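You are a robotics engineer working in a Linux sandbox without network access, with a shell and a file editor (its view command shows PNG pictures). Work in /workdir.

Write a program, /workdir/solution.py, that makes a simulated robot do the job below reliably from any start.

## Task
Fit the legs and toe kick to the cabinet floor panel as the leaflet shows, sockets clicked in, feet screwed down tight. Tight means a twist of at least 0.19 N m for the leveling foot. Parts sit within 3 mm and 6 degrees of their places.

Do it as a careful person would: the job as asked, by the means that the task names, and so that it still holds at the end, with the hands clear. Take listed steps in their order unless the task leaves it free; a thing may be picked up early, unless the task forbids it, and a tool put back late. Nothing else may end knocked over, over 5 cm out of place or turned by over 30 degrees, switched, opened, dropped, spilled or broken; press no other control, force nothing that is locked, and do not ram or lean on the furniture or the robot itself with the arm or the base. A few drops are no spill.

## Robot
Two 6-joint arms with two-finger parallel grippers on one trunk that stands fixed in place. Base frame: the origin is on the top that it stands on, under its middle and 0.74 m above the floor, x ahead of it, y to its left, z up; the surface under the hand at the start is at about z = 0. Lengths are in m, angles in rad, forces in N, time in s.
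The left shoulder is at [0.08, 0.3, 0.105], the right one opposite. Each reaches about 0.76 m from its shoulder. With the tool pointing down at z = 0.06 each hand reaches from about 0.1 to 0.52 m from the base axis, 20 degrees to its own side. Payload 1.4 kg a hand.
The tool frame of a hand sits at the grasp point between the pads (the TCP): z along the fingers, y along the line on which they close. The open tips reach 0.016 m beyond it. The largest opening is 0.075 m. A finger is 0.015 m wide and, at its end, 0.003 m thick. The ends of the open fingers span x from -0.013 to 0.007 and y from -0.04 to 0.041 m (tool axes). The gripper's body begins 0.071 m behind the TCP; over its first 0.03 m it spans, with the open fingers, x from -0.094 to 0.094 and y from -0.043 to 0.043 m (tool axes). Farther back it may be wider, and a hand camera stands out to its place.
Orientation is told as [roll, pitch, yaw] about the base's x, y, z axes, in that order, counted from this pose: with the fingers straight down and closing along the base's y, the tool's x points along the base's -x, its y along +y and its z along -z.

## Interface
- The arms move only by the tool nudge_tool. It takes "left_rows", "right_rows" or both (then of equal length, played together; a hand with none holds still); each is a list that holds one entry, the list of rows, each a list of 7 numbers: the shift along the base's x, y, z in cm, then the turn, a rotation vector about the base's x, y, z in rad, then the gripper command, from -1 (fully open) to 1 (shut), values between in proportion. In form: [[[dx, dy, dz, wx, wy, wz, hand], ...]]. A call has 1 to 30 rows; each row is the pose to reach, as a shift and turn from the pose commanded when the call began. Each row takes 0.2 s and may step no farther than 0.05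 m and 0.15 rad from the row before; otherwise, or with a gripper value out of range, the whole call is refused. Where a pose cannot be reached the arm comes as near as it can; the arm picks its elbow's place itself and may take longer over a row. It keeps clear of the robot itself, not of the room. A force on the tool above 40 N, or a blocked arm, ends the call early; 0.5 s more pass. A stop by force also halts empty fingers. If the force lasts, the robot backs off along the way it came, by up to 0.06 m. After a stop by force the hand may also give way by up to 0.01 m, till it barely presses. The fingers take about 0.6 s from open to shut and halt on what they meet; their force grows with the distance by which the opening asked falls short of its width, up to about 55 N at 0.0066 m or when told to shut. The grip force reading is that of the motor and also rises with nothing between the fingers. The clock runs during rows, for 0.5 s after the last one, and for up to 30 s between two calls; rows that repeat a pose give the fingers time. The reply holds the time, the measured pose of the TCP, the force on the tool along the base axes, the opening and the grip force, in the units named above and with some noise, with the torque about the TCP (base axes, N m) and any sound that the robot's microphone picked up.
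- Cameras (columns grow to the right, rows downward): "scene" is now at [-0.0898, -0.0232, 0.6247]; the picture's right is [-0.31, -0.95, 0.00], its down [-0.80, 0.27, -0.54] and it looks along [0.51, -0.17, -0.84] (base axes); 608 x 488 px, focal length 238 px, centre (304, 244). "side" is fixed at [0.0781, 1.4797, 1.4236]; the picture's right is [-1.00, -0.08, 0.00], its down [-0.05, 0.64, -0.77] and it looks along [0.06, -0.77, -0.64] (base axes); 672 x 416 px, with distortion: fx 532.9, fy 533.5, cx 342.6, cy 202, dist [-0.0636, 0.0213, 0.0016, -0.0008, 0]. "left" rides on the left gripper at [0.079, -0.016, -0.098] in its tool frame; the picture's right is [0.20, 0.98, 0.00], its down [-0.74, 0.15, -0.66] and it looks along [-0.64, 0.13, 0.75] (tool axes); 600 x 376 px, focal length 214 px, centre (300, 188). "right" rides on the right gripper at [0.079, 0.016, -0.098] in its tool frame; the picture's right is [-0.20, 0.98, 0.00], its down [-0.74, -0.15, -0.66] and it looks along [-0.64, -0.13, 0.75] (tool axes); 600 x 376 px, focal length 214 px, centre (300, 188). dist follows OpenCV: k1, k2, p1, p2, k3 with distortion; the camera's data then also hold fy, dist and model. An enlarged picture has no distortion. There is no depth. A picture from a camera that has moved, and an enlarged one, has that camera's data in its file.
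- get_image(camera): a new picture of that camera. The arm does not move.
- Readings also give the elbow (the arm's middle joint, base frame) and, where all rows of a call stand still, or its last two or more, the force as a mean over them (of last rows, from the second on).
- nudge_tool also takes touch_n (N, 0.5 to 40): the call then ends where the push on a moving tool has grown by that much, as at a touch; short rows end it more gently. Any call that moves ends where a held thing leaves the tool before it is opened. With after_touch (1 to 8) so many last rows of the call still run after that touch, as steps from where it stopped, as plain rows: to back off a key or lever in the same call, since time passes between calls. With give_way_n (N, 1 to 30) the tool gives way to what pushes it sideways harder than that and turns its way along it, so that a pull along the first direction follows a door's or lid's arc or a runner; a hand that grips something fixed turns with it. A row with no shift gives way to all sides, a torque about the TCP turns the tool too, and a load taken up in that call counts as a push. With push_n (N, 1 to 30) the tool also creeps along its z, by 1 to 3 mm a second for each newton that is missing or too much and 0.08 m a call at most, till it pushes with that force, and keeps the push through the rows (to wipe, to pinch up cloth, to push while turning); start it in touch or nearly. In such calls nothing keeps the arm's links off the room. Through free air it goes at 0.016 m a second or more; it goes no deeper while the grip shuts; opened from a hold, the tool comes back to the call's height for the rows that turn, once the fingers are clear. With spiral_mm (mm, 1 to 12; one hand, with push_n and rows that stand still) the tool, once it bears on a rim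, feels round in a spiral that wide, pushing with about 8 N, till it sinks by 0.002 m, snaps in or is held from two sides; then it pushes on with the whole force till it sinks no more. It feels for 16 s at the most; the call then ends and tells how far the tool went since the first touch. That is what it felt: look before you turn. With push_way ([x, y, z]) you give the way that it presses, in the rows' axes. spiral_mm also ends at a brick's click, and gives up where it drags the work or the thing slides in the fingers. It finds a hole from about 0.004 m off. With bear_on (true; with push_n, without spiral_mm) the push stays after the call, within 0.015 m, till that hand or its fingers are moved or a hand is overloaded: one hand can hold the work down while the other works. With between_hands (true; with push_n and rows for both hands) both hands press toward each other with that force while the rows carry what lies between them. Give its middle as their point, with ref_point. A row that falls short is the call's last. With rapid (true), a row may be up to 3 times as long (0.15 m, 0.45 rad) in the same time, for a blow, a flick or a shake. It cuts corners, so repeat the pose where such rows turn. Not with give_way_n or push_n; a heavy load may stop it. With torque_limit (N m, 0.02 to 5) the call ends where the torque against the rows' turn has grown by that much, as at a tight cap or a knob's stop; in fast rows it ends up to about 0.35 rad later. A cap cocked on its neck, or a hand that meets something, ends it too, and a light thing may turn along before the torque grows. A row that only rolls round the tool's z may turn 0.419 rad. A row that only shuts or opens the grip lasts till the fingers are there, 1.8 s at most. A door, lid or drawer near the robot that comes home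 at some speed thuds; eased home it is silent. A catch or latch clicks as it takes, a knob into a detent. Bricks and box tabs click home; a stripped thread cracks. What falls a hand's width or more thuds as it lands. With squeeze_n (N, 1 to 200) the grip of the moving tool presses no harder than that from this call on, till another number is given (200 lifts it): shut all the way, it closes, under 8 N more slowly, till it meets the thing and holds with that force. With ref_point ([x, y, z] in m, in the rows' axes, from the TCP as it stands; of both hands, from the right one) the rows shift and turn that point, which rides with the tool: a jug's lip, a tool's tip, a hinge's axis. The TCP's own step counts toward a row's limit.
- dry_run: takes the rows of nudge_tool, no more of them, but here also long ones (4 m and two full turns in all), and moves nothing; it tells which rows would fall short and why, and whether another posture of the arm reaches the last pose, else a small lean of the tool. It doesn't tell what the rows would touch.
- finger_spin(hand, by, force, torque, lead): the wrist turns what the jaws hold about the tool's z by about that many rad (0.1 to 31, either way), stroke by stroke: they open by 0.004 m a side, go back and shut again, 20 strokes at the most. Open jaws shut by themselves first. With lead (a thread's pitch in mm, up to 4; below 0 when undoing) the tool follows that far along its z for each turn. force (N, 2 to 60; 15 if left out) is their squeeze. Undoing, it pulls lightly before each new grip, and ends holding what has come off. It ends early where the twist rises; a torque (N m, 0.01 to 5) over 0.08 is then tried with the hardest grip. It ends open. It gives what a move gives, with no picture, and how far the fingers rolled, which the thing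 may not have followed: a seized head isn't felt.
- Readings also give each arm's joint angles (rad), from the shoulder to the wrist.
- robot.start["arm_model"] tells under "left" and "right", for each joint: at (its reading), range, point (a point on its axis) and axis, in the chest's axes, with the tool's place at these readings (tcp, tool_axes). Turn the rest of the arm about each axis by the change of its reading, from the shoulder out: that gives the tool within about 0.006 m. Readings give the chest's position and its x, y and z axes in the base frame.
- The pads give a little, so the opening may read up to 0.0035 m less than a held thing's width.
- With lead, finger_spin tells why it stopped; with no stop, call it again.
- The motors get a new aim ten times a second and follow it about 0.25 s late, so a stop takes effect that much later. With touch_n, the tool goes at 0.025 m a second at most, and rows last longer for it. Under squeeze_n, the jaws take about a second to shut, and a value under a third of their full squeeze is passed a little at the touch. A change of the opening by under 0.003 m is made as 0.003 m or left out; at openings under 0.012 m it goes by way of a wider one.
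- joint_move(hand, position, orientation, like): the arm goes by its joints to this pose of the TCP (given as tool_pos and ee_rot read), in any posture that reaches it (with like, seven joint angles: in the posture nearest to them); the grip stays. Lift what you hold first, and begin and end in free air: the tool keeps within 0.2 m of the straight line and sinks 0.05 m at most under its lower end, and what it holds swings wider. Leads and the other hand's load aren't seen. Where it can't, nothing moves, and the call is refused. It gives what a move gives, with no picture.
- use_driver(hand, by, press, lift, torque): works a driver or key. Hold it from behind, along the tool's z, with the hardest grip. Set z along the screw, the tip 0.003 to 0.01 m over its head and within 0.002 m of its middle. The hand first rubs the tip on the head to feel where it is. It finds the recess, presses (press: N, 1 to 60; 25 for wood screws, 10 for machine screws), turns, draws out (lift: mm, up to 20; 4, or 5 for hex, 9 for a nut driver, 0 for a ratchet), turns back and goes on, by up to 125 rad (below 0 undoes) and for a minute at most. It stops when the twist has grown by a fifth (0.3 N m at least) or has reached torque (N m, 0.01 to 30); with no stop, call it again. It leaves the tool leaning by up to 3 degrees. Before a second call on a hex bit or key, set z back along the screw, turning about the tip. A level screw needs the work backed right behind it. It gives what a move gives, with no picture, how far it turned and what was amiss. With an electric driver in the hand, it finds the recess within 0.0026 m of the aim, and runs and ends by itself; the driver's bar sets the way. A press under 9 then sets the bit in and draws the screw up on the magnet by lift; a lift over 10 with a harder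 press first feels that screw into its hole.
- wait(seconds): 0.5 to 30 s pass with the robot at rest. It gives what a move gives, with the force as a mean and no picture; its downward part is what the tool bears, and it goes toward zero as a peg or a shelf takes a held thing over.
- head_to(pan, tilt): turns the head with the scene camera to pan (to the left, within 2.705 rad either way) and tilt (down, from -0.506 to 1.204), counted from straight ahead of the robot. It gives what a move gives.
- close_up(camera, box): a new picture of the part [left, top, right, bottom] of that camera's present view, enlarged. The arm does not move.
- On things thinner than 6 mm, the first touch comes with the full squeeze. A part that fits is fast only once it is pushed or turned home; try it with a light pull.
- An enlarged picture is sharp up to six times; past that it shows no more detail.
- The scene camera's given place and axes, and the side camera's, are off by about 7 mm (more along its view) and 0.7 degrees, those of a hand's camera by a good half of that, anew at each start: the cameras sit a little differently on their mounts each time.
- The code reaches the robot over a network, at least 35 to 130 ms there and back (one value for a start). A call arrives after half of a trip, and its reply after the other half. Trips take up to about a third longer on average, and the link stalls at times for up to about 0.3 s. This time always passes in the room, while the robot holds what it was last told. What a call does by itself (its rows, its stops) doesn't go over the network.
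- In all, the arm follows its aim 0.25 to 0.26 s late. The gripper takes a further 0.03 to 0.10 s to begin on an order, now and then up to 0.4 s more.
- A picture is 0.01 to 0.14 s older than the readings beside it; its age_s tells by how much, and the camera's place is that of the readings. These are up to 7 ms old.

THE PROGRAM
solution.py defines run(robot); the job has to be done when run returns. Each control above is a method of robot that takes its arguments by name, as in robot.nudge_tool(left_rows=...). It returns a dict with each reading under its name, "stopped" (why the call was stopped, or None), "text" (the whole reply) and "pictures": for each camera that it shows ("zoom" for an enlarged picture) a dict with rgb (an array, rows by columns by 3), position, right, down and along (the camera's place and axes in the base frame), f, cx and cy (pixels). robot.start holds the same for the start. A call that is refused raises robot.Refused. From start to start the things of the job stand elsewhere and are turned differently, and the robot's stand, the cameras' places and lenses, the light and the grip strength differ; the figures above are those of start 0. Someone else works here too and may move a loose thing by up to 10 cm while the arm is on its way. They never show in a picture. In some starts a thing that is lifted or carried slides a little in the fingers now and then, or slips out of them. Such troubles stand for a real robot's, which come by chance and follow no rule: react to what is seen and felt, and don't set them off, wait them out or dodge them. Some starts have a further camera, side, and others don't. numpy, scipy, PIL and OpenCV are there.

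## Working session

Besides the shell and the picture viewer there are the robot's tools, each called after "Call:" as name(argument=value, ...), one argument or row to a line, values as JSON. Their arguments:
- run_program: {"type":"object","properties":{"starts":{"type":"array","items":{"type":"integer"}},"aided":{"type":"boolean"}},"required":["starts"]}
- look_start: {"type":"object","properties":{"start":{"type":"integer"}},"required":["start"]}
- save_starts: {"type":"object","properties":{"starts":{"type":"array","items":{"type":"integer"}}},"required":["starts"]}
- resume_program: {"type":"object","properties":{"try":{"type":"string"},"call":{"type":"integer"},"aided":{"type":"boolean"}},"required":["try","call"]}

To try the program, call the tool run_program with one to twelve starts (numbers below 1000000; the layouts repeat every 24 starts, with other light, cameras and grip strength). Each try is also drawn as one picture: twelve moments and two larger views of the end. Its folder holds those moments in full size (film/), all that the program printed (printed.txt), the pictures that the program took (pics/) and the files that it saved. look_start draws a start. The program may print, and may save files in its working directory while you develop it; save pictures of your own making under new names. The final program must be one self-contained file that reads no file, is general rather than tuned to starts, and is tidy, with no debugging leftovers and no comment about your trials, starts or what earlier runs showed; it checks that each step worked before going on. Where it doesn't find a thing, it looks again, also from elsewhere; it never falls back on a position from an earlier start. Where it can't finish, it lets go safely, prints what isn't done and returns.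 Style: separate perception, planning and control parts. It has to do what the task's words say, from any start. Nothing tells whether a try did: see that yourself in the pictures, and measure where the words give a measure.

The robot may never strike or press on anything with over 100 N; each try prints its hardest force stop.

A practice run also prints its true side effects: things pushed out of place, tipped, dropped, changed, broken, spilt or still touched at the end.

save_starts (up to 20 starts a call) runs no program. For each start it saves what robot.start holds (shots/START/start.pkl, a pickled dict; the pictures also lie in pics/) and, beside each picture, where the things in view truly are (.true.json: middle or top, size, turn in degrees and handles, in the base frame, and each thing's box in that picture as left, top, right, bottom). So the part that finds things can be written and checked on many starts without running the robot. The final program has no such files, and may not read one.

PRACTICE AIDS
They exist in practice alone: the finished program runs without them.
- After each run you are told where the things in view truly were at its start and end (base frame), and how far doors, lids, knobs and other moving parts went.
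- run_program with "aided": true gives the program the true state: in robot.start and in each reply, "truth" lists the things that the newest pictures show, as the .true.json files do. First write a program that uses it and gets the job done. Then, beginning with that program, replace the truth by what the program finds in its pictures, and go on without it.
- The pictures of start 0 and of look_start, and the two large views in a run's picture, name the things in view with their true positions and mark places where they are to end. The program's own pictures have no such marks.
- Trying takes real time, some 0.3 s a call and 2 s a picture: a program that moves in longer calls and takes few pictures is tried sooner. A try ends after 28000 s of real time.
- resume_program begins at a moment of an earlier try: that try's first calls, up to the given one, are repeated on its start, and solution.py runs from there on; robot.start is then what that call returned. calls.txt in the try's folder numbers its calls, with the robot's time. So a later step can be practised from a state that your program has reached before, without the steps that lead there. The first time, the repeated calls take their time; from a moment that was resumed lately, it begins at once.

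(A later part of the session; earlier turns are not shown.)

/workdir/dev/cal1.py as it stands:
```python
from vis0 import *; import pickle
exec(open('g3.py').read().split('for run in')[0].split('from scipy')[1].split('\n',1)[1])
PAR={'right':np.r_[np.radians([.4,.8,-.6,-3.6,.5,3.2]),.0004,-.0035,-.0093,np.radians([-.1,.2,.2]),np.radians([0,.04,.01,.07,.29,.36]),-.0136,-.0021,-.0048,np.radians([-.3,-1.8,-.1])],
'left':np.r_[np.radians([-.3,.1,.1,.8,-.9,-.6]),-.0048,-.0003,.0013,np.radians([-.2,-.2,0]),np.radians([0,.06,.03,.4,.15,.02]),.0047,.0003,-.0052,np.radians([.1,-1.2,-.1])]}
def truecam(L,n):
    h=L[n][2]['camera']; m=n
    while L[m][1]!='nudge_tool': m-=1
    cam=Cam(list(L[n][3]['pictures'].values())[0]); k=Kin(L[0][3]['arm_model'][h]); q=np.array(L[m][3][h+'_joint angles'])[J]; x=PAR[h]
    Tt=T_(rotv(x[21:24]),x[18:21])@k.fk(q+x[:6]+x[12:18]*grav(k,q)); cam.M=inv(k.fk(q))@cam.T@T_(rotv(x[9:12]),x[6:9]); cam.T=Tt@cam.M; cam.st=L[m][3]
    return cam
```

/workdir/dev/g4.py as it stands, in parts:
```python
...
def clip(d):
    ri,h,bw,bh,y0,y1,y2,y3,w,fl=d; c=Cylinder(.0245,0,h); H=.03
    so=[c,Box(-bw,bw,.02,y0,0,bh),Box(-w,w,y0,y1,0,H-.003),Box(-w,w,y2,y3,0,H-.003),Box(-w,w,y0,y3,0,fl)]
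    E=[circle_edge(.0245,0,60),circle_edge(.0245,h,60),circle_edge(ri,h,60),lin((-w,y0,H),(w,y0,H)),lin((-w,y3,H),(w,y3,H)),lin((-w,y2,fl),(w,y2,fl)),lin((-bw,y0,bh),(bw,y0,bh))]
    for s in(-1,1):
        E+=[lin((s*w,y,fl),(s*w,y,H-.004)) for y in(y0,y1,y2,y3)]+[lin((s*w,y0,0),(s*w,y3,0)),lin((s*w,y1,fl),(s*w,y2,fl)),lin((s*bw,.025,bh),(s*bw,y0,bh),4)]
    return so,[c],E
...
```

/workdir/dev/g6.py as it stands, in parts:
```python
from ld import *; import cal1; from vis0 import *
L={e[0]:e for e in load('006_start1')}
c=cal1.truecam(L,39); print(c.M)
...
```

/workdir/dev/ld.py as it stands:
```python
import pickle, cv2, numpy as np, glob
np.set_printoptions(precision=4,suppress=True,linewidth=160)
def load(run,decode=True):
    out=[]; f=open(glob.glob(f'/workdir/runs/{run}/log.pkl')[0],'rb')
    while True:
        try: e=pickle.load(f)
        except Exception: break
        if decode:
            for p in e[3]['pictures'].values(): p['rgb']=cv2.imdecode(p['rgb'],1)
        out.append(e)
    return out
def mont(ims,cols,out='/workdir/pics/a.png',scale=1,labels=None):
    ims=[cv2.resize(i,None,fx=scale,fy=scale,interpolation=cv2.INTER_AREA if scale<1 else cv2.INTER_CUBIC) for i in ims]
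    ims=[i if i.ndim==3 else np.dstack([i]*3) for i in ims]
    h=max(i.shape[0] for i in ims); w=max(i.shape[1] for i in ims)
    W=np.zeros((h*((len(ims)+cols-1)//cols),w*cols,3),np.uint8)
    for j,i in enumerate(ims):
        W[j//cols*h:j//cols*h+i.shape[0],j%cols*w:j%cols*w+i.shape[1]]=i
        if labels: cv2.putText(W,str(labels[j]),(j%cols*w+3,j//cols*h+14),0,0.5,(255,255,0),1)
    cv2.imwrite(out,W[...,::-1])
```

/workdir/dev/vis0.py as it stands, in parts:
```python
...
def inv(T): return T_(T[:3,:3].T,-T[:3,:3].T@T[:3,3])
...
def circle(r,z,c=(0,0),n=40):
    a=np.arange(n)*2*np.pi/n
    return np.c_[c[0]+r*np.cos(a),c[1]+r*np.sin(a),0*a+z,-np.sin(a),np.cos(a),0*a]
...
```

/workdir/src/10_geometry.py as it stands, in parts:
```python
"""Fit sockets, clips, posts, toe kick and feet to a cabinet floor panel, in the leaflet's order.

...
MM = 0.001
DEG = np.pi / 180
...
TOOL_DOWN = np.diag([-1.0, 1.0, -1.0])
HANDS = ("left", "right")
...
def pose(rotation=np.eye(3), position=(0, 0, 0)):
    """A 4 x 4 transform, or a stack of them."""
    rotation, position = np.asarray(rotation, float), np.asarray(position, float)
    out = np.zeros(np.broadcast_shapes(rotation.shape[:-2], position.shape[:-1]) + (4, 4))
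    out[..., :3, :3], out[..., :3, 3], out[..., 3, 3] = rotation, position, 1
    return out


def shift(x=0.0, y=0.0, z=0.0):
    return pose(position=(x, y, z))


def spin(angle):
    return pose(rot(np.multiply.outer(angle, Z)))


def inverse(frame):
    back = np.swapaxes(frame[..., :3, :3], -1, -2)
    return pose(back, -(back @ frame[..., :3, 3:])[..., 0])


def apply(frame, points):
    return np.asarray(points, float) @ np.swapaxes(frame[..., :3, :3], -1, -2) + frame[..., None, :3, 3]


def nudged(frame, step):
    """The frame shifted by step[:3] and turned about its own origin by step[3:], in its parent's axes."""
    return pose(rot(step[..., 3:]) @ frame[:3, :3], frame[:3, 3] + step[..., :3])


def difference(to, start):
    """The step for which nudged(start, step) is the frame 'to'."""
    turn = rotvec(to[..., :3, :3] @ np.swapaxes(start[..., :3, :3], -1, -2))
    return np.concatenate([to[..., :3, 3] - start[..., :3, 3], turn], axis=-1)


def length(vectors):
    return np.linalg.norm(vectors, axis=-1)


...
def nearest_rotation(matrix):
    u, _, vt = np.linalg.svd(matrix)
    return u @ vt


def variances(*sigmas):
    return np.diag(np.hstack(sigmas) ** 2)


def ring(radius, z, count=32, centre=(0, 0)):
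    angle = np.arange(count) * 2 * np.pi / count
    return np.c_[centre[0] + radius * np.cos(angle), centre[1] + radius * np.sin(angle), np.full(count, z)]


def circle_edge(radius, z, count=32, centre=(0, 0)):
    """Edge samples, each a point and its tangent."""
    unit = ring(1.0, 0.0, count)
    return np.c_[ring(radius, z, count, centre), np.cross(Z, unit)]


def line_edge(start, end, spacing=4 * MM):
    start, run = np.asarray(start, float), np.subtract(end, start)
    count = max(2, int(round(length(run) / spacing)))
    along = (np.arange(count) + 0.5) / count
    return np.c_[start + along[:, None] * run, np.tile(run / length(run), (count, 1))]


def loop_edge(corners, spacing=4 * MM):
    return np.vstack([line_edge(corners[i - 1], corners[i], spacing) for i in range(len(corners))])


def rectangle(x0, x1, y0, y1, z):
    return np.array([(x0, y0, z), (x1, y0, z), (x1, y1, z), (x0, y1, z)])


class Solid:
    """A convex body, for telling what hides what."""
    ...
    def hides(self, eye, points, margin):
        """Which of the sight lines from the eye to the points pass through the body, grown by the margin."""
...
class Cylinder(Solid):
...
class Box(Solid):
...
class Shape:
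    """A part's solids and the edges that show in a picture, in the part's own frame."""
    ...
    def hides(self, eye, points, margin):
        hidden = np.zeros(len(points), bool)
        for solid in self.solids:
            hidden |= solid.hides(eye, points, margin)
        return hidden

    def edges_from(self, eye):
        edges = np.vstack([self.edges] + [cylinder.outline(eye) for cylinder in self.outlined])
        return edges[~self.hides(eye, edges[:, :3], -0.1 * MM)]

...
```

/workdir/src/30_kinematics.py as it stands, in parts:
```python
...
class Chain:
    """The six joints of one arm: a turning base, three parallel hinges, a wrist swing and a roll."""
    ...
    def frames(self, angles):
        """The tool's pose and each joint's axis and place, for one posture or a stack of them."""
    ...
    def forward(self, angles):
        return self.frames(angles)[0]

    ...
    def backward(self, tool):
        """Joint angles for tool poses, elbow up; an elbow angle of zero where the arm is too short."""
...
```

```bash
cd /workdir/dev
cat > g7.py <<'E'
from ld import *
exec(open('../src/10_geometry.py').read()); exec(open('../src/30_kinematics.py').read())
h='right'
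for run in('007_start1','008_start1'):
    L=load(run,False); S=L[0][3]; ch=Chain(S['arm_model'][h],S['chest position'])
    meas=lambda S:pose(Rotation.from_euler('xyz',S[h+'_ee_rot']).as_matrix()@TOOL_DOWN,S[h+'_tool_pos'])
    cmd=meas(S); E=[];T=[];W=[]
    for n,name,kw,r,dt in L[1:]:
        if name!='nudge_tool': continue
        q=ch.backward(meas(r)); tool,ax,pt=ch.frames(q); Jm=np.vstack([np.cross(ax,tool[:3,3]-pt).T,ax.T]); w=np.r_[r[h+'_contact_force'],r[h+'_ft_torque']]
        if r['stopped'] or n>76:
            print(n,w,-Jm.T@w); continue
        row=np.array(kw['right_rows'][0][-1]); row[:3]/=100; cmd=nudged(cmd,row[:6])
        E.append(ch.backward(cmd)-q); T.append(-Jm.T@w)
    E,T=np.array(E),np.array(T)
    for j in range(6):
        k,c=np.polyfit(E[:,j],T[:,j],1); print(run,j,'k %.1f c %.3f res %.3f  sdE %.4f corr %.2f'%(k,c,np.std(T[:,j]-k*E[:,j]-c),E[:,j].std(),np.corrcoef(E[:,j],T[:,j])[0,1]))
E
python3 g7.py
```

```text
007_start1 0 k 41.5 c 0.005 res 0.185  sdE 0.0032 corr 0.59
007_start1 1 k -8.8 c -0.174 res 0.533  sdE 0.0097 corr -0.16
007_start1 2 k 115.4 c -0.046 res 0.807  sdE 0.0093 corr 0.80
007_start1 3 k -19.6 c -0.124 res 0.848  sdE 0.0072 corr -0.16
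007_start1 4 k -13.0 c 0.064 res 0.106  sdE 0.0043 corr -0.47
007_start1 5 k 5.3 c -0.000 res 0.053  sdE 0.0035 corr 0.33
76 [-0.3  -0.9   0.3   0.01  0.03  0.01] [ 0.189   0.0183 -0.1794 -0.1997 -0.084   0.0426]
77 [-1.7   0.1  -0.4   0.1  -0.04  0.01] [-0.2927 -0.1333 -0.4573 -0.2511  0.2148 -0.0208]
78 [-3.9  -2.4  -3.5   0.02 -0.13 -0.04] [ 0.1101 -1.1345 -1.947  -0.8026 -0.1137 -0.001 ]
79 [ 1.4   0.6   1.6  -0.01  0.07 -0.03] [ 0.0778  0.4902  0.7205  0.2292  0.0114 -0.0331]
80 [ 2.9   0.1  22.6  -0.15 -0.09  0.01] [ 0.4019  6.764   5.3925 -0.2369 -0.2263  0.0443]
81 [ 2.1   1.3  23.5  -0.14  0.    0.  ] [-0.035   6.9406  5.4522 -0.382   0.0692 -0.0292]
82 [-0.6  -1.2  10.   -0.11 -0.02  0.01] [ 0.2254  2.7992  1.635  -0.684  -0.1663  0.0485]
83 [ 1.4   0.8  16.9  -0.04  0.02 -0.02] [ 0.0148  4.9907  3.8809 -0.3027  0.1011 -0.0383]
008_start1 0 k 32.9 c -0.028 res 0.184  sdE 0.0028 corr 0.44
008_start1 1 k -6.7 c -0.153 res 0.450  sdE 0.0118 corr -0.17
008_start1 2 k 110.3 c 0.299 res 0.770  sdE 0.0081 corr 0.76
008_start1 3 k -11.5 c 0.006 res 0.811  sdE 0.0080 corr -0.11
008_start1 4 k 1.3 c -0.018 res 0.109  sdE 0.0038 corr 0.05
008_start1 5 k 5.9 c 0.003 res 0.050  sdE 0.0044 corr 0.46
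```

```bash
cd /workdir/dev; cat >> g7.py <<'E'
    A=np.c_[E[3:],np.ones(len(E)-3)]
    Wd=np.array([np.r_[r[h+'_contact_force'],r[h+'_ft_torque']] for n,name,kw,r,dt in L[1:] if name=='nudge_tool' and not(r['stopped'] or n>76)])[3:]
    c=np.linalg.lstsq(A,Wd,rcond=None)[0]; print(c.T[:,:6], 'res',(Wd-A@c).std(0),'sd',Wd.std(0))
print(-np.linalg.inv(Jm.T)@np.diag([80,80,80,10,10,10]))
E
python3 g7.py | tail -14
```

```text
008_start1 4 k 1.3 c -0.018 res 0.109  sdE 0.0038 corr 0.05
008_start1 5 k 5.9 c 0.003 res 0.050  sdE 0.0044 corr 0.46
[[  85.3373 -143.4051  198.3139   23.7741  -40.0263  -29.3839]
 [-123.4702  -72.4609  103.1782   13.3391    8.9799   14.9456]
 [  35.3839   41.3369  146.8271   -5.2414    0.0606  -13.9805]
 [   2.012    -0.4202    0.8744    2.8374    4.4679   -2.2242]
 [   1.7888    0.4294   -0.0622   -4.9828    1.3884    0.1432]
 [   2.1466    0.0793    0.5838    0.6338   -1.6113    4.3727]] res [1.6264 0.9249 0.8957 0.0295 0.0306 0.0257] sd [3.2021 1.6734 1.4357 0.0399 0.0508 0.0329]
[[ 106.4602 -255.4514  350.4821  -11.9629    0.2668   13.3051]
 [-201.4852 -134.5624  184.6116   -6.097    -0.505   -25.1811]
 [   0.       92.531   206.0872  -37.3273    0.        0.    ]
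 [  33.6527   33.563   -42.0898    5.7121    8.9242    4.0285]
 [  17.7813  -65.0392   76.7296  -10.3164    4.7154    2.1286]
 [  -9.1739   -2.1417    2.941    -0.1559    0.1775    8.8517]]
```

```bash
cd /workdir; cat > src/20_parts.py <<'E'


# ======================================================================================
# The parts, the fixtures and the gripper.  A part's origin is the middle of its underside.
# ======================================================================================

PANEL_TOP = 0.018
HOLES = [(0.055, 0.135), (0.055, -0.135), (-0.075, 0.135), (-0.075, -0.135)]  # kick side first
SOCKET_SPIGOT, SOCKET_FLANGE_TOP, SOCKET_HEIGHT = 0.010, 0.014, 0.038
CLIP_SLOT, CLIP_FLOOR, CLIP_HEIGHT = 0.0432, 0.003, 0.030
POST_SPIGOT, POST_SHOULDER, POST_HEIGHT = 0.025, 0.082, 0.106
FOOT_HUB, FOOT_HEIGHT = 0.028, 0.040
BOARD_LENGTH, BOARD_THICKNESS, BOARD_HEIGHT = 0.380, 0.012, 0.076
FIXTURE_FLOOR = 0.004
FINGER_TIP = 0.016


def turned_shape(steps, rims, extra_edges=(), extra_solids=()):
    """A stack of cylinders (radius, low, high) with visible rims (radius, height)."""
    cylinders = [Cylinder(*step) for step in steps]
    edges = [circle_edge(radius, z, int(12 + 1200 * radius)) for radius, z in rims]
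    return Shape(cylinders + list(extra_solids), edges + list(extra_edges), cylinders)


def socket_shapes():
    steps = [(0.0165, 0, SOCKET_SPIGOT), (0.027, SOCKET_SPIGOT, SOCKET_FLANGE_TOP),
             (0.020, SOCKET_FLANGE_TOP, SOCKET_HEIGHT)]
    rims = [(0.0163, 0), (0.027, 0.0098), (0.027, 0.0138), (0.0201, 0.0138), (0.0201, SOCKET_HEIGHT)]
    bore = loop_edge(ring(0.0143, SOCKET_HEIGHT, 6), 2.5 * MM)
    return turned_shape(steps, rims, [bore]), turned_shape(steps, rims)


def clip_shapes():
    steps, rims = [(0.0245, 0, 0.022)], [(0.0245, 0), (0.0245, 0.022), (0.0206, 0.022)]
    near, far, wall, half = 0.0335, 0.053, 0.003, 0.016
    solids = [Box(0.02, near, -0.008, 0.008, 0, 0.022), Box(near, far, -half, half, 0, CLIP_FLOOR),
              Box(near, near + wall, -half, half, 0, 0.029), Box(far - wall, far, -half, half, 0, 0.029)]
    edges = [line_edge((x, -half, z), (x, half, z), 3 * MM)
             for x, z in [(near, CLIP_HEIGHT), (far, CLIP_HEIGHT), (far, 0), (far - wall, CLIP_FLOOR)]]
    for side in (-1, 1):
        edges += [line_edge((x, side * half, CLIP_FLOOR), (x, side * half, 0.026))
                  for x in (near, near + wall, far - wall, far)]
        edges += [line_edge((near, side * half, 0), (far, side * half, 0)),
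                  line_edge((0.025, side * 0.008, 0.022), (near, side * 0.008, 0.022))]
    return turned_shape(steps, rims, edges, solids), turned_shape(steps, rims)


def post_shapes():
    steps = [(0.018, POST_SPIGOT, POST_SHOULDER), (0.006, POST_SHOULDER, POST_HEIGHT - MM)]
    rims = [(0.018, 0.0258), (0.018, 0.0818), (0.0059, POST_HEIGHT - MM)]
    corners = ring(0.0138, 0.0, 6)
    spigot = [loop_edge(corners, 2.5 * MM)] + [line_edge(c, c + 0.02 * Z, 3 * MM) for c in corners]
    whole = turned_shape(steps, rims, spigot, [Cylinder(0.0119, 0, POST_SPIGOT)])
    return whole, turned_shape(steps, rims)


def foot_shapes():
    shape = turned_shape([(0.018, 0, FOOT_HUB), (0.027, FOOT_HUB, FOOT_HEIGHT - 1.5 * MM)],
                         [(0.0178, 0), (0.027, FOOT_HUB), (0.0261, FOOT_HEIGHT)])
    return shape, shape


def board_shapes():
    box = Box(-BOARD_THICKNESS / 2, BOARD_THICKNESS / 2, -BOARD_LENGTH / 2, BOARD_LENGTH / 2, 0, BOARD_HEIGHT)
    shape = Shape([box], [box.edges()])
    return shape, shape


def panel_shapes():
    box = Box(-0.12, 0.12, -0.19, 0.19, 0, PANEL_TOP)
    label = loop_edge(rectangle(0.0992, 0.119, -0.1, 0.1, PANEL_TOP))
    holes = [circle_edge(0.0173, PANEL_TOP, 36, hole) for hole in HOLES]
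    return Shape([box], [loop_edge(box.corners[4:]), label] + holes), Shape([box], [label])


def leaflet_shapes():
    """The leaflet's stand; its origin is the middle of the sheet's lower edge and it leans toward +x."""
    sheet = np.array([(0, -0.21, 0.002), (0, 0.21, 0.002), (0.149, 0.21, 0.264), (0.149, -0.21, 0.264)])
    shape = Shape([Solid(np.vstack([sheet, rectangle(0.002, 0.19, -0.21, 0.21, 0)]))], [loop_edge(sheet, 6 * MM)])
    return shape, shape


class Kind:
    """What is known of a sort of part: its shape, the share of it that is looked for first, and its symmetry."""

    def __init__(self, name, shapes, count, period, grip_width=None, grip_heights=()):
        self.name, self.count, self.period = name, count, period
        self.shape, self.probe = shapes
        self.grip_width, self.grip_heights = grip_width, grip_heights


SOCKET = Kind("leg socket", socket_shapes(), 4, np.pi / 3, 0.040, (0.034,))
CLIP = Kind("kick board clip", clip_shapes(), 2, 2 * np.pi, 0.049, (0.020,))
POST = Kind("leg post", post_shapes(), 4, np.pi / 3, 0.036, (0.068,))
FOOT = Kind("leveling foot", foot_shapes(), 4, None, 0.054, (0.034,))
BOARD = Kind("toe kick board", board_shapes(), 1, np.pi, BOARD_THICKNESS, (0.060,))
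PANEL = Kind("floor panel", panel_shapes(), 1, 2 * np.pi)
LEAFLET = Kind("leaflet", leaflet_shapes(), 1, 2 * np.pi)

RACK = Shape([Box(-0.145, 0.145, -0.03, 0.03, 0, 0.02)], [np.zeros((0, 6))])
HOLDERS = Shape([Box(-0.027, 0.027, y - 0.017, y + 0.017, 0, 0.024) for y in (-0.12, 0.12)], [np.zeros((0, 6))])
MAST = Shape([Cylinder(0.055, 0, 0.1), Cylinder(0.04, 0.1, 0.6)], [np.zeros((0, 6))])
ARM_BASE = Shape([Cylinder(0.055, 0, 0.16), Box(-0.04, 0.04, -0.105, 0.105, 0, 0.02)], [np.zeros((0, 6))])

FINGER_SECTIONS = [(FINGER_TIP, -0.006, 0.003), (-0.007, -0.019, 0.007), (-0.033, -0.042, 0.02),
                   (-0.05, -0.071, 0.027), (-0.071, -0.089, 0.027)]  # height, back edge, thickness
FINGER_OUTLINE = [(-0.022, 0.0, -0.012), (-0.005, 0.0, 0.016), (0.006, 0.0015, 0.016), (0.0052, 0.0072, -0.0065),
                  (0.003, 0.026, -0.046)]


def finger_shape(side):
    """The finger on the tool's +y or -y side, with the origin on its pad."""
    cuts = [rectangle(back, 0.007, 0, side * thickness, z) for z, back, thickness in FINGER_SECTIONS]
    outline = np.array(FINGER_OUTLINE) * (1, side, 1)
    edges = [line_edge(a, b, 1.5 * MM) for a, b in zip(outline, outline[1:])]
    return Shape([Solid(np.vstack(pair)) for pair in zip(cuts, cuts[1:])], edges)


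FINGERS = {side: finger_shape(side) for side in (-1, 1)}
PALM = Shape([Box(-0.094, 0.007, -0.05, 0.05, -0.11, -0.062), Box(-0.075, -0.013, -0.031, 0.031, -0.2, -0.11)],
             [np.zeros((0, 6))])
E
cat > src/40_vision.py <<'E'


# ======================================================================================
# Perception: edge models in single pictures.  Poses here are in the camera's frame.
# ======================================================================================

class Picture:
    def __init__(self, rgb, focal, centre):
        self.rgb, self.focal, self.centre = rgb, focal, np.asarray(centre, float)
        self.size = np.array(rgb.shape[1::-1])
        self.smooth = cv2.GaussianBlur(rgb.astype(np.float32), (0, 0), 0.8)
        self.light = cv2.GaussianBlur(self.smooth.mean(axis=2), (0, 0), 3) + 20
        self.noise, self.fields = None, {}
        self.fields[0] = self.thin_edges()

    @classmethod
    def of(cls, data):
        return cls(data["rgb"], data["f"], (data["cx"] - 0.5, data["cy"] - 0.5))

    def thin_edges(self):
        """Per pixel: the doubled-angle direction of the edge there, with a length that saturates at 1."""
        dx, dy = (cv2.Sobel(self.smooth, cv2.CV_32F, *order, scale=0.125) for order in ((1, 0), (0, 1)))
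        xx, yy, xy = (dx * dx).mean(axis=2), (dy * dy).mean(axis=2), (dx * dy).mean(axis=2)
        slope, doubled = np.sqrt(xx + yy), np.arctan2(2 * xy, xx - yy)
        contrast = slope / self.light
        self.noise = max(0.008, 2.2 * np.percentile(contrast, 35))
        across = np.dstack([np.cos(doubled / 2), np.sin(doubled / 2)])
        grid = np.dstack(np.meshgrid(*map(np.arange, self.size)))
        crest = (slope >= self.sample(slope, grid + across)) & (slope > self.sample(slope, grid - across))
        weight = crest * contrast ** 4 / (contrast ** 4 + self.noise ** 4)
        return np.dstack([weight * np.cos(doubled), weight * np.sin(doubled)]).astype(np.float32)

    def field(self, blur):
        if blur not in self.fields:
            self.fields[blur] = cv2.GaussianBlur(self.fields[0], (0, 0), blur) * np.float32(2.5 * blur)
        return self.fields[blur]

    @staticmethod
    def sample(image, pixels, border=cv2.BORDER_REPLICATE):
        pixels = np.clip(pixels, -1e3, 1e4).astype(np.float32)
        return cv2.remap(image, pixels[..., 0], pixels[..., 1], cv2.INTER_LINEAR, borderMode=border)

    def pixels(self, points):
        return points[..., :2] / np.maximum(points[..., 2:], 1e-3) * self.focal + self.centre

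    def rays(self, pixels):
        return np.c_[(np.asarray(pixels, float) - self.centre) / self.focal, np.ones(len(pixels))]

    def shows(self, points, border=4):
        pixels = self.pixels(points)
        return (points[..., 2] > 0.03) & np.all((pixels > border) & (pixels < self.size - 1 - border), axis=-1)

    def trace(self, frames, edges):
        """Where edge samples fall in the picture, and their directions there."""
        points = apply(frames, edges[:, :3])
        tangents = edges[:, 3:] @ np.swapaxes(frames[..., :3, :3], -1, -2)
        along = tangents[..., :2] * points[..., 2:] - points[..., :2] * tangents[..., 2:]
        return points, self.pixels(points), along / (length(along)[..., None] + 1e-12)

    def agreement(self, frames, edges, blur):
        """For each of a stack of poses and each sample: 1 on an edge that runs its way, 0 on none."""
        _, pixels, along = self.trace(frames, edges)
        field = self.sample(self.field(blur), pixels, cv2.BORDER_CONSTANT)
        a, b = along[..., 0], along[..., 1]
        return np.clip(field[..., 0] * (b * b - a * a) - field[..., 1] * 2 * a * b, -0.5, 1.0)

    def crossings(self, pixels, along, reach):
        """Signed distances to the edges that cross each sample's normal; infinite where there is none."""
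        normals = np.c_[along[:, 1], -along[:, 0]]
        steps = np.arange(-reach - 2, reach + 3)
        line = pixels[:, None] + steps[:, None] * normals[:, None]
        profile = np.mean([self.sample(self.smooth, line + k * along[:, None]) for k in range(-2, 3)], axis=0)
        slope = np.sqrt(np.mean((profile[:, 2:] - profile[:, :-2]) ** 2, axis=2)) / 2
        before, here, after = slope[:, :-2], slope[:, 1:-1], slope[:, 2:]
        least = np.maximum(0.7 * self.noise * self.sample(self.light, pixels[:, None]), 0.25 * here.max(axis=1)[:, None])
        offsets = steps[2:-2] + 0.5 * (before - after) / np.minimum(before - 2 * here + after, -1e-9)
        return normals, np.where((here >= before) & (here > after) & (here > least), offsets, np.inf)

    def blue_only(self):
        red, green, blue = np.moveaxis(self.smooth, 2, 0)
        blueness = np.clip(((blue - red) / (blue + red + 20) - 0.08) / 0.12, 0, 1) * (blue > green)
        closed = cv2.morphologyEx(blueness.astype(np.float32), cv2.MORPH_CLOSE, np.ones((7, 7)))
        return Picture(np.dstack([200 * closed] * 3).astype(np.uint8), self.focal, self.centre)

    def colour_at(self, points):
        return np.median(self.sample(self.smooth, self.pixels(points)[None])[0], axis=0)

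    def straight_lines(self, shortest):
        crests = (length(self.fields[0]) > 0.6).astype(np.uint8)
        lines = cv2.HoughLinesP(crests, 1, 0.5 * DEG, shortest // 2, minLineLength=shortest, maxLineGap=3)
        lines = np.zeros((0, 2, 2)) if lines is None else lines.reshape(-1, 2, 2).astype(float)
        return lines[np.argsort(-length(lines[:, 0] - lines[:, 1]))]


class Match:
    """A fitted pose, the information that the picture gives about it, and how well the edges agree."""

    def __init__(self, frame, information, pull, quality, count, surprise):
        self.frame, self.information, self.pull = frame, information, pull
        self.quality, self.count, self.surprise = quality, count, surprise

    @property
    def merit(self):
        return self.quality - 0.002 * self.surprise


class EdgeFit:
    """Fits one shape to one picture.  Blockers are (shape, pose, margin) of what may stand in front of it."""

    def __init__(self, picture, shape, blockers=()):
        self.picture, self.shape, self.blockers = picture, shape, blockers

    def unblocked(self, points):
        seen = self.picture.shows(points)
        for shape, frame, margin in self.blockers:
            if not seen.any():
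                break
            middle = apply(frame, shape.middle)[0]
            if length(np.cross(points[seen], middle) / length(points[seen])[:, None]).min() < shape.radius + margin:
                back = inverse(frame)
                seen[seen] = ~shape.hides(back[:3, 3], apply(back, points[seen]), margin)
        return seen

    def edges(self, frame, most=260):
        edges = self.shape.edges_from(inverse(frame)[:3, 3])
        edges = edges[self.unblocked(apply(frame, edges[:, :3]))]
        return edges[np.linspace(0, len(edges) - 1, min(most, len(edges))).astype(int)]

    def quality(self, frame, blur=1.0):
        edges = self.edges(frame)
        return (self.picture.agreement(frame[None], edges, blur).mean(), len(edges)) if len(edges) else (0.0, 0)

    def gradients(self, frame, points, normals):
        """How far each sample moves along its normal, in pixels, per unit step of the pose."""
        sideways = np.c_[normals, -(normals * points[:, :2]).sum(axis=1) / points[:, 2]]
        sideways *= self.picture.focal / points[:, 2:]
        return np.c_[sideways, np.cross(points - frame[:3, 3], sideways)]

    def search(self, guess, spread, keep=4):
        """Promising poses within the prior, by sampling it ever more finely."""
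        edges = self.edges(guess, 120)
        points, _, along = self.picture.trace(guess, edges)
        gradients = self.gradients(guess, points, np.c_[along[:, 1], -along[:, 0]])
        blur = np.sqrt(np.mean(np.sum(gradients @ spread * gradients, axis=1)))
        if blur < 1.0:
            return [guess]
        random, root, width = np.random.default_rng(0), np.linalg.cholesky(spread), 1.2
        parents, count = np.zeros((1, 6)), int(np.clip(150 * blur, 400, 2500))
        while True:
            draws = parents[np.arange(count) % len(parents)]
            draws[len(parents):] += width * random.normal(size=(count - len(parents), 6))
            level = float(np.clip(np.round(0.3 * blur * width), 1, 8))
            scores = self.picture.agreement(nudged(guess, draws @ root.T), edges, level).mean(axis=1)
            parents = draws[np.argsort(0.002 * np.sum(draws ** 2, axis=1) - scores)[:count // 16]]
            width *= 0.55
            if blur * width < 0.6:
                break
        chosen = []
        for step in parents @ root.T:
            if len(chosen) < keep and all(np.abs(gradients @ (step - other)).mean() > 1.5 for other in chosen):
                chosen.append(step)
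        return [nudged(guess, step) for step in chosen]

    def refine(self, frame, guess, spread):
        prior = np.linalg.inv(spread)
        for reach in (5, 3, 2):
            edges = self.edges(frame)
            if len(edges) < 12:
                return None
            points, pixels, along = self.picture.trace(frame, edges)
            normals, offsets = self.picture.crossings(pixels, along, reach)
            gradients = self.gradients(frame, points, normals)
            noise = (0.4 ** 2 + (0.15 * MM * self.picture.focal / points[:, 2]) ** 2) * max(1.0, len(edges) / 40)
            away, step = difference(frame, guess), np.zeros(6)
            for _ in range(4):
                errors = offsets - (gradients @ step)[:, None]
                errors = errors[np.arange(len(edges)), np.abs(errors).argmin(axis=1)]
                weights = 1 / (1 + (errors / (0.45 * reach)) ** 2) ** 2 / noise
                errors = np.where(np.isfinite(errors), errors, 0)
                information, pull = (gradients.T * weights) @ gradients, gradients.T @ (weights * errors)
                change = np.linalg.solve(information + prior, pull - prior @ (away + step))
                step += change
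            frame = nudged(frame, step)
        away = difference(frame, guess)
        return Match(frame, information, pull - information @ change, *self.quality(frame), away @ prior @ away)

    def best(self, guess, spread):
        if len(self.edges(guess)) < 12:
            return None
        spread = spread + variances([0.02 * MM] * 3, [0.01 * DEG] * 3)
        matches = [self.refine(start, guess, spread) for start in [guess] + self.search(guess, spread)]
        return max(filter(None, matches), key=lambda match: match.merit, default=None)

    def best_spin(self, frame, period):
        """The pose turned about its own axis to where the edges agree best, and by how much it stands out."""
        turns = np.arange(-period / 2, period / 2, 3 * DEG)
        scores = np.array([self.quality(frame @ spin(turn), 1.5)[0] for turn in turns])
        return frame @ spin(turns[scores.argmax()]), scores.max() - np.median(scores)


def on_plane(picture, camera, pixels, height):
    """Where the sight lines through the pixels meet a level plane; camera is its pose in the room."""
    rays = picture.rays(pixels) @ camera[:3, :3].T
    return camera[:3, 3] + rays * ((height - camera[2, 3]) / np.minimum(rays[:, 2:], -1e-3))


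def scan_patches(fit, camera, rests, centres, size):
    """Poses in the room, best first, at which the shape may lie in one of its resting poses on square patches."""
    view, found = inverse(camera), []
    offsets = np.arange(-size / 2, size / 2, 2.5 * MM)
    grid = pose(position=np.array(list(itertools.product(offsets, offsets, [0.0]))))
    for centre, rest in itertools.product(centres, rests):
        middle = shift(*centre) @ rest
        edges = fit.shape.edges_from((inverse(middle) @ camera)[:3, 3])
        edges = edges[::1 + len(edges) // 70]
        scores = fit.picture.agreement(view @ grid @ middle, edges, 1.5).mean(axis=1)
        if scores.max() > 0.25:
            found.append((scores.max(), grid[scores.argmax()] @ middle))
    return [frame for _, frame in sorted(found, key=lambda item: -item[0])]


def scan_lines(fit, camera, rails, inside):
    """Poses in the room, best first, that lay a long level edge of the shape on a straight line in the picture.

    A rail is a resting pose that puts such an edge along the y axis, with that edge's height.
    """
    view, found = inverse(camera), []
    slides = pose(position=np.outer(np.arange(-0.2, 0.2, 4 * MM), Y))
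    for line, (rest, height) in itertools.product(fit.picture.straight_lines(36)[:70], rails):
        ends = on_plane(fit.picture, camera, line, height)
        run, middle = ends[1] - ends[0], ends.mean(axis=0)
        if not inside(middle) or length(run) > 0.45:
            continue
        for sense in (-1, 1):
            rail = shift(*middle[:2]) @ spin(np.arctan2(-sense * run[0], sense * run[1]))
            edges = fit.shape.edges_from((inverse(rail @ rest) @ camera)[:3, 3])[::2]
            frames = rail @ slides @ rest
            scores = fit.picture.agreement(view @ frames, edges, 2.0).mean(axis=1)
            found.append((scores.max(), frames[scores.argmax()]))
    return [frame for _, frame in sorted(found, key=lambda item: -item[0])]


def scan_label(blue, camera):
    """Poses in the room at which the panel may lie, going by blue strips of its label's size."""
    count, regions = cv2.connectedComponents((blue.rgb[..., 0] > 100).astype(np.uint8))
    found = []
    for region in range(1, count):
        pixels = np.argwhere(regions == region)[:, ::-1]
        if len(pixels) < 60:
            continue
        points = on_plane(blue, camera, pixels, PANEL_TOP)[:, :2]
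        middle, sides, angle = cv2.minAreaRect((points / MM).astype(np.float32))
        if 110 < max(sides) < 330 and 8 < min(sides) < 55 and length(np.array(middle)) < 800:
            across = angle * DEG + (np.pi / 2 if sides[0] > sides[1] else 0)
            found += [shift(*np.multiply(middle, MM)) @ spin(across + turn) @ shift(-0.109) for turn in (0, np.pi)]
    return found
E
cat > dev/g8.py <<'E'
from ld import *; import pickle, glob
for f in sorted(glob.glob('../src/[1-4]*.py')): exec(open(f).read())
from scipy.optimize import least_squares
import cal1
D=[]
def mount(d,h):
    p=d['pictures'][h]; C=pose(nearest_rotation(np.array([p['right'],p['down'],p['along']]).T),p['position'])
    return inverse(Chain(d['arm_model'][h],d['chest position']).forward(np.array(d['arm_model'][h]['at'])[Chain.JOINTS]))@C
for s in range(24):
    d=pickle.load(open(f'../shots/{s}/start.pkl','rb'))
    for h in HANDS: D.append(dict(pics=[(Picture.of(d['pictures'][h]),d[h+'_width'])],M=mount(d,h),h=h,s=s))
print(np.mean([e['M'] for e in D if e['h']=='left'],0),np.std([e['M'] for e in D if e['h']=='left'],0).max())
L={e[0]:e for e in load('006_start1')}
D[3]['pics']+=[(Picture.of(L[n][3]['pictures']['zoom']),w) for n,w in((40,.0751),(43,.056),(46,.038),(49,.0191))]
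V=np.array(FINGER_OUTLINE)
def edges(V,w,eye):
    out=[]
    for s in(-1,1):
        o=V*(1,s,1)+(0,s*w/2,0)
        for i,(a,b) in enumerate(zip(o,o[1:])):
            if i<2 and s*(eye[1]-s*w/2)>-0.004: continue
            n=[14,4,12,22][i]; out.append(np.c_[np.linspace(a,b,n+2)[1:-1],np.tile((b-a)/length(b-a),(n,1))])
    return np.vstack(out)
SP=variances([3*MM]*3,[.4*DEG]*3)
for it in range(4):
    for e in D:
        pic,w=e['pics'][0]; E=edges(V,w,e['M'][:3,3]); E[:,:3]-=e['M'][:3,3]
        sh=Shape([Box(1,1.1,1,1.1,1,1.1)],[E]); G=pose(e['M'][:3,:3].T)
        m=EdgeFit(pic,sh).best(G,SP); e['G']=G; e['F']=m.frame; e['q']=m.quality
        e['obs']=[]
        for pic,w in e['pics']:
            E=edges(V,w,e['M'][:3,3]); E[:,:3]-=e['M'][:3,3]; _,px,al=pic.trace(m.frame,E); n,off=pic.crossings(px,al,4); o=off[np.arange(len(px)),abs(off).argmin(1)]
            e['obs'].append((pic,w,px,n,np.where(np.isfinite(o),o,0),np.isfinite(o)))
    good=[e for e in D if e['q']>0.5]; print(len(good),np.round(np.percentile([e['q'] for e in D],[0,10,50,90]),2))
    x=np.zeros(15+6*len(good)); sig=np.r_[[4*MM]*15,np.tile(np.sqrt(np.diag(SP)),len(good))]
    for i,e in enumerate(good): x[15+6*i:21+6*i]=difference(e['F'],e['G'])/sig[15:21]
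    def one(v,y,e):
        return np.concatenate([(((pic.pixels(apply(nudged(e['G'],y*sig[15:21]),edges(V+v.reshape(5,3)*4*MM,w,e['M'][:3,3])[:,:3]-e['M'][:3,3]))-px)*n).sum(1)-o)*ok/.6 for pic,w,px,n,o,ok in e['obs']])
    for k in range(4):
        A=np.eye(len(x)); b=-x.copy(); rs=[]
        for i,e in enumerate(good):
            idx=np.r_[:15,15+6*i:21+6*i]; z=x[idx]; r=one(z[:15],z[15:],e); Jm=np.array([(one((z+d)[:15],(z+d)[15:],e)-r)/1e-3 for d in np.eye(21)*1e-3]).T
            wt=0.3/(1+r**2); A[np.ix_(idx,idx)]+=(Jm.T*wt)@Jm; b[idx]-=Jm.T@(wt*r); rs.append(r)
        x+=np.linalg.solve(A,b)
    V=V+x[:15].reshape(5,3)*4*MM; Y_=x[15:].reshape(-1,6)*sig[15:21]
    print(np.round(V*1e3,1).tolist(),'res',np.median(abs(np.concatenate(rs)))*.6,'mount sd',Y_.std(0)*1e3,Y_.mean(0)*1e3)
print('start1 right',np.round(1e3*difference(D[3]['F'],D[3]['G']),1),'left',np.round(1e3*difference(D[2]['F'],D[2]['G']),1))
ims=[]
for e in sorted(D,key=lambda e:e['q'])[:5]+D[3:4]:
    pic,w,px,*_=e['obs'][0]; im=cv2.resize(pic.rgb[130:300,150:450],None,fx=2,fy=2)
    for p in (px-(150,130)+.5)*2-.5: cv2.circle(im,tuple(np.round(p).astype(int).tolist()),1,(0,255,0),-1)
    ims.append(im)
mont(ims,3)
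E
cd dev; time python3 g8.py
```

```text
[[ 0.2028 -0.7385 -0.643   0.0787]
 [ 0.9792  0.1528  0.1333 -0.0163]
 [-0.0002 -0.6567  0.7542 -0.0981]
 [ 0.      0.      0.      1.    ]] 0.0010752073407224603
48 [0.59 0.68 0.73 0.77]
[[-28.2, 0.5, -10.0], [-5.8, -0.1, 14.9], [5.2, 1.8, 18.8], [5.2, 7.7, -12.5], [5.5, 22.7, -48.9]] res 0.10030337838634831 mount sd [2.2732 2.6708 5.1521 3.1587 2.4522 3.5578] [-0.3318  0.0809 -0.0163 -0.0759 -0.1105  0.501 ]
48 [0.75 0.79 0.83 0.88]
[[-28.6, 0.7, -9.6], [-5.8, -0.1, 15.0], [5.0, 1.9, 18.9], [5.1, 7.6, -12.3], [5.5, 22.5, -48.5]] res 0.09114610594172749 mount sd [2.2723 2.6805 5.1458 3.0359 2.5257 3.5679] [-0.3397 -0.0069  0.0076  0.0058 -0.0536  0.5688]
48 [0.75 0.79 0.84 0.88]
[[-28.7, 0.7, -9.5], [-5.8, -0.1, 15.1], [5.0, 1.9, 18.8], [5.1, 7.6, -12.3], [5.5, 22.3, -48.1]] res 0.0893057028524836 mount sd [2.2711 2.6835 5.1481 3.1009 2.516  3.5318] [-0.3373 -0.0088 -0.0039  0.0029 -0.073   0.5303]
48 [0.75 0.79 0.84 0.88]
[[-28.6, 0.7, -9.4], [-5.7, -0.1, 15.1], [5.0, 1.9, 18.8], [5.1, 7.6, -12.3], [5.5, 22.1, -47.6]] res 0.08977883693745116 mount sd [2.2704 2.6863 5.1472 3.0583 2.5254 3.5429] [-0.3366 -0.0084 -0.0043  0.0058 -0.08    0.5237]
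start1 right [-1.7  0.4 10.2  3.3 -0.8 -4. ] left [ 4.4  0.  -1.1  2.   2.4  4. ]
real	0m24.685s
user	0m20.750s
sys	0m3.844s
```

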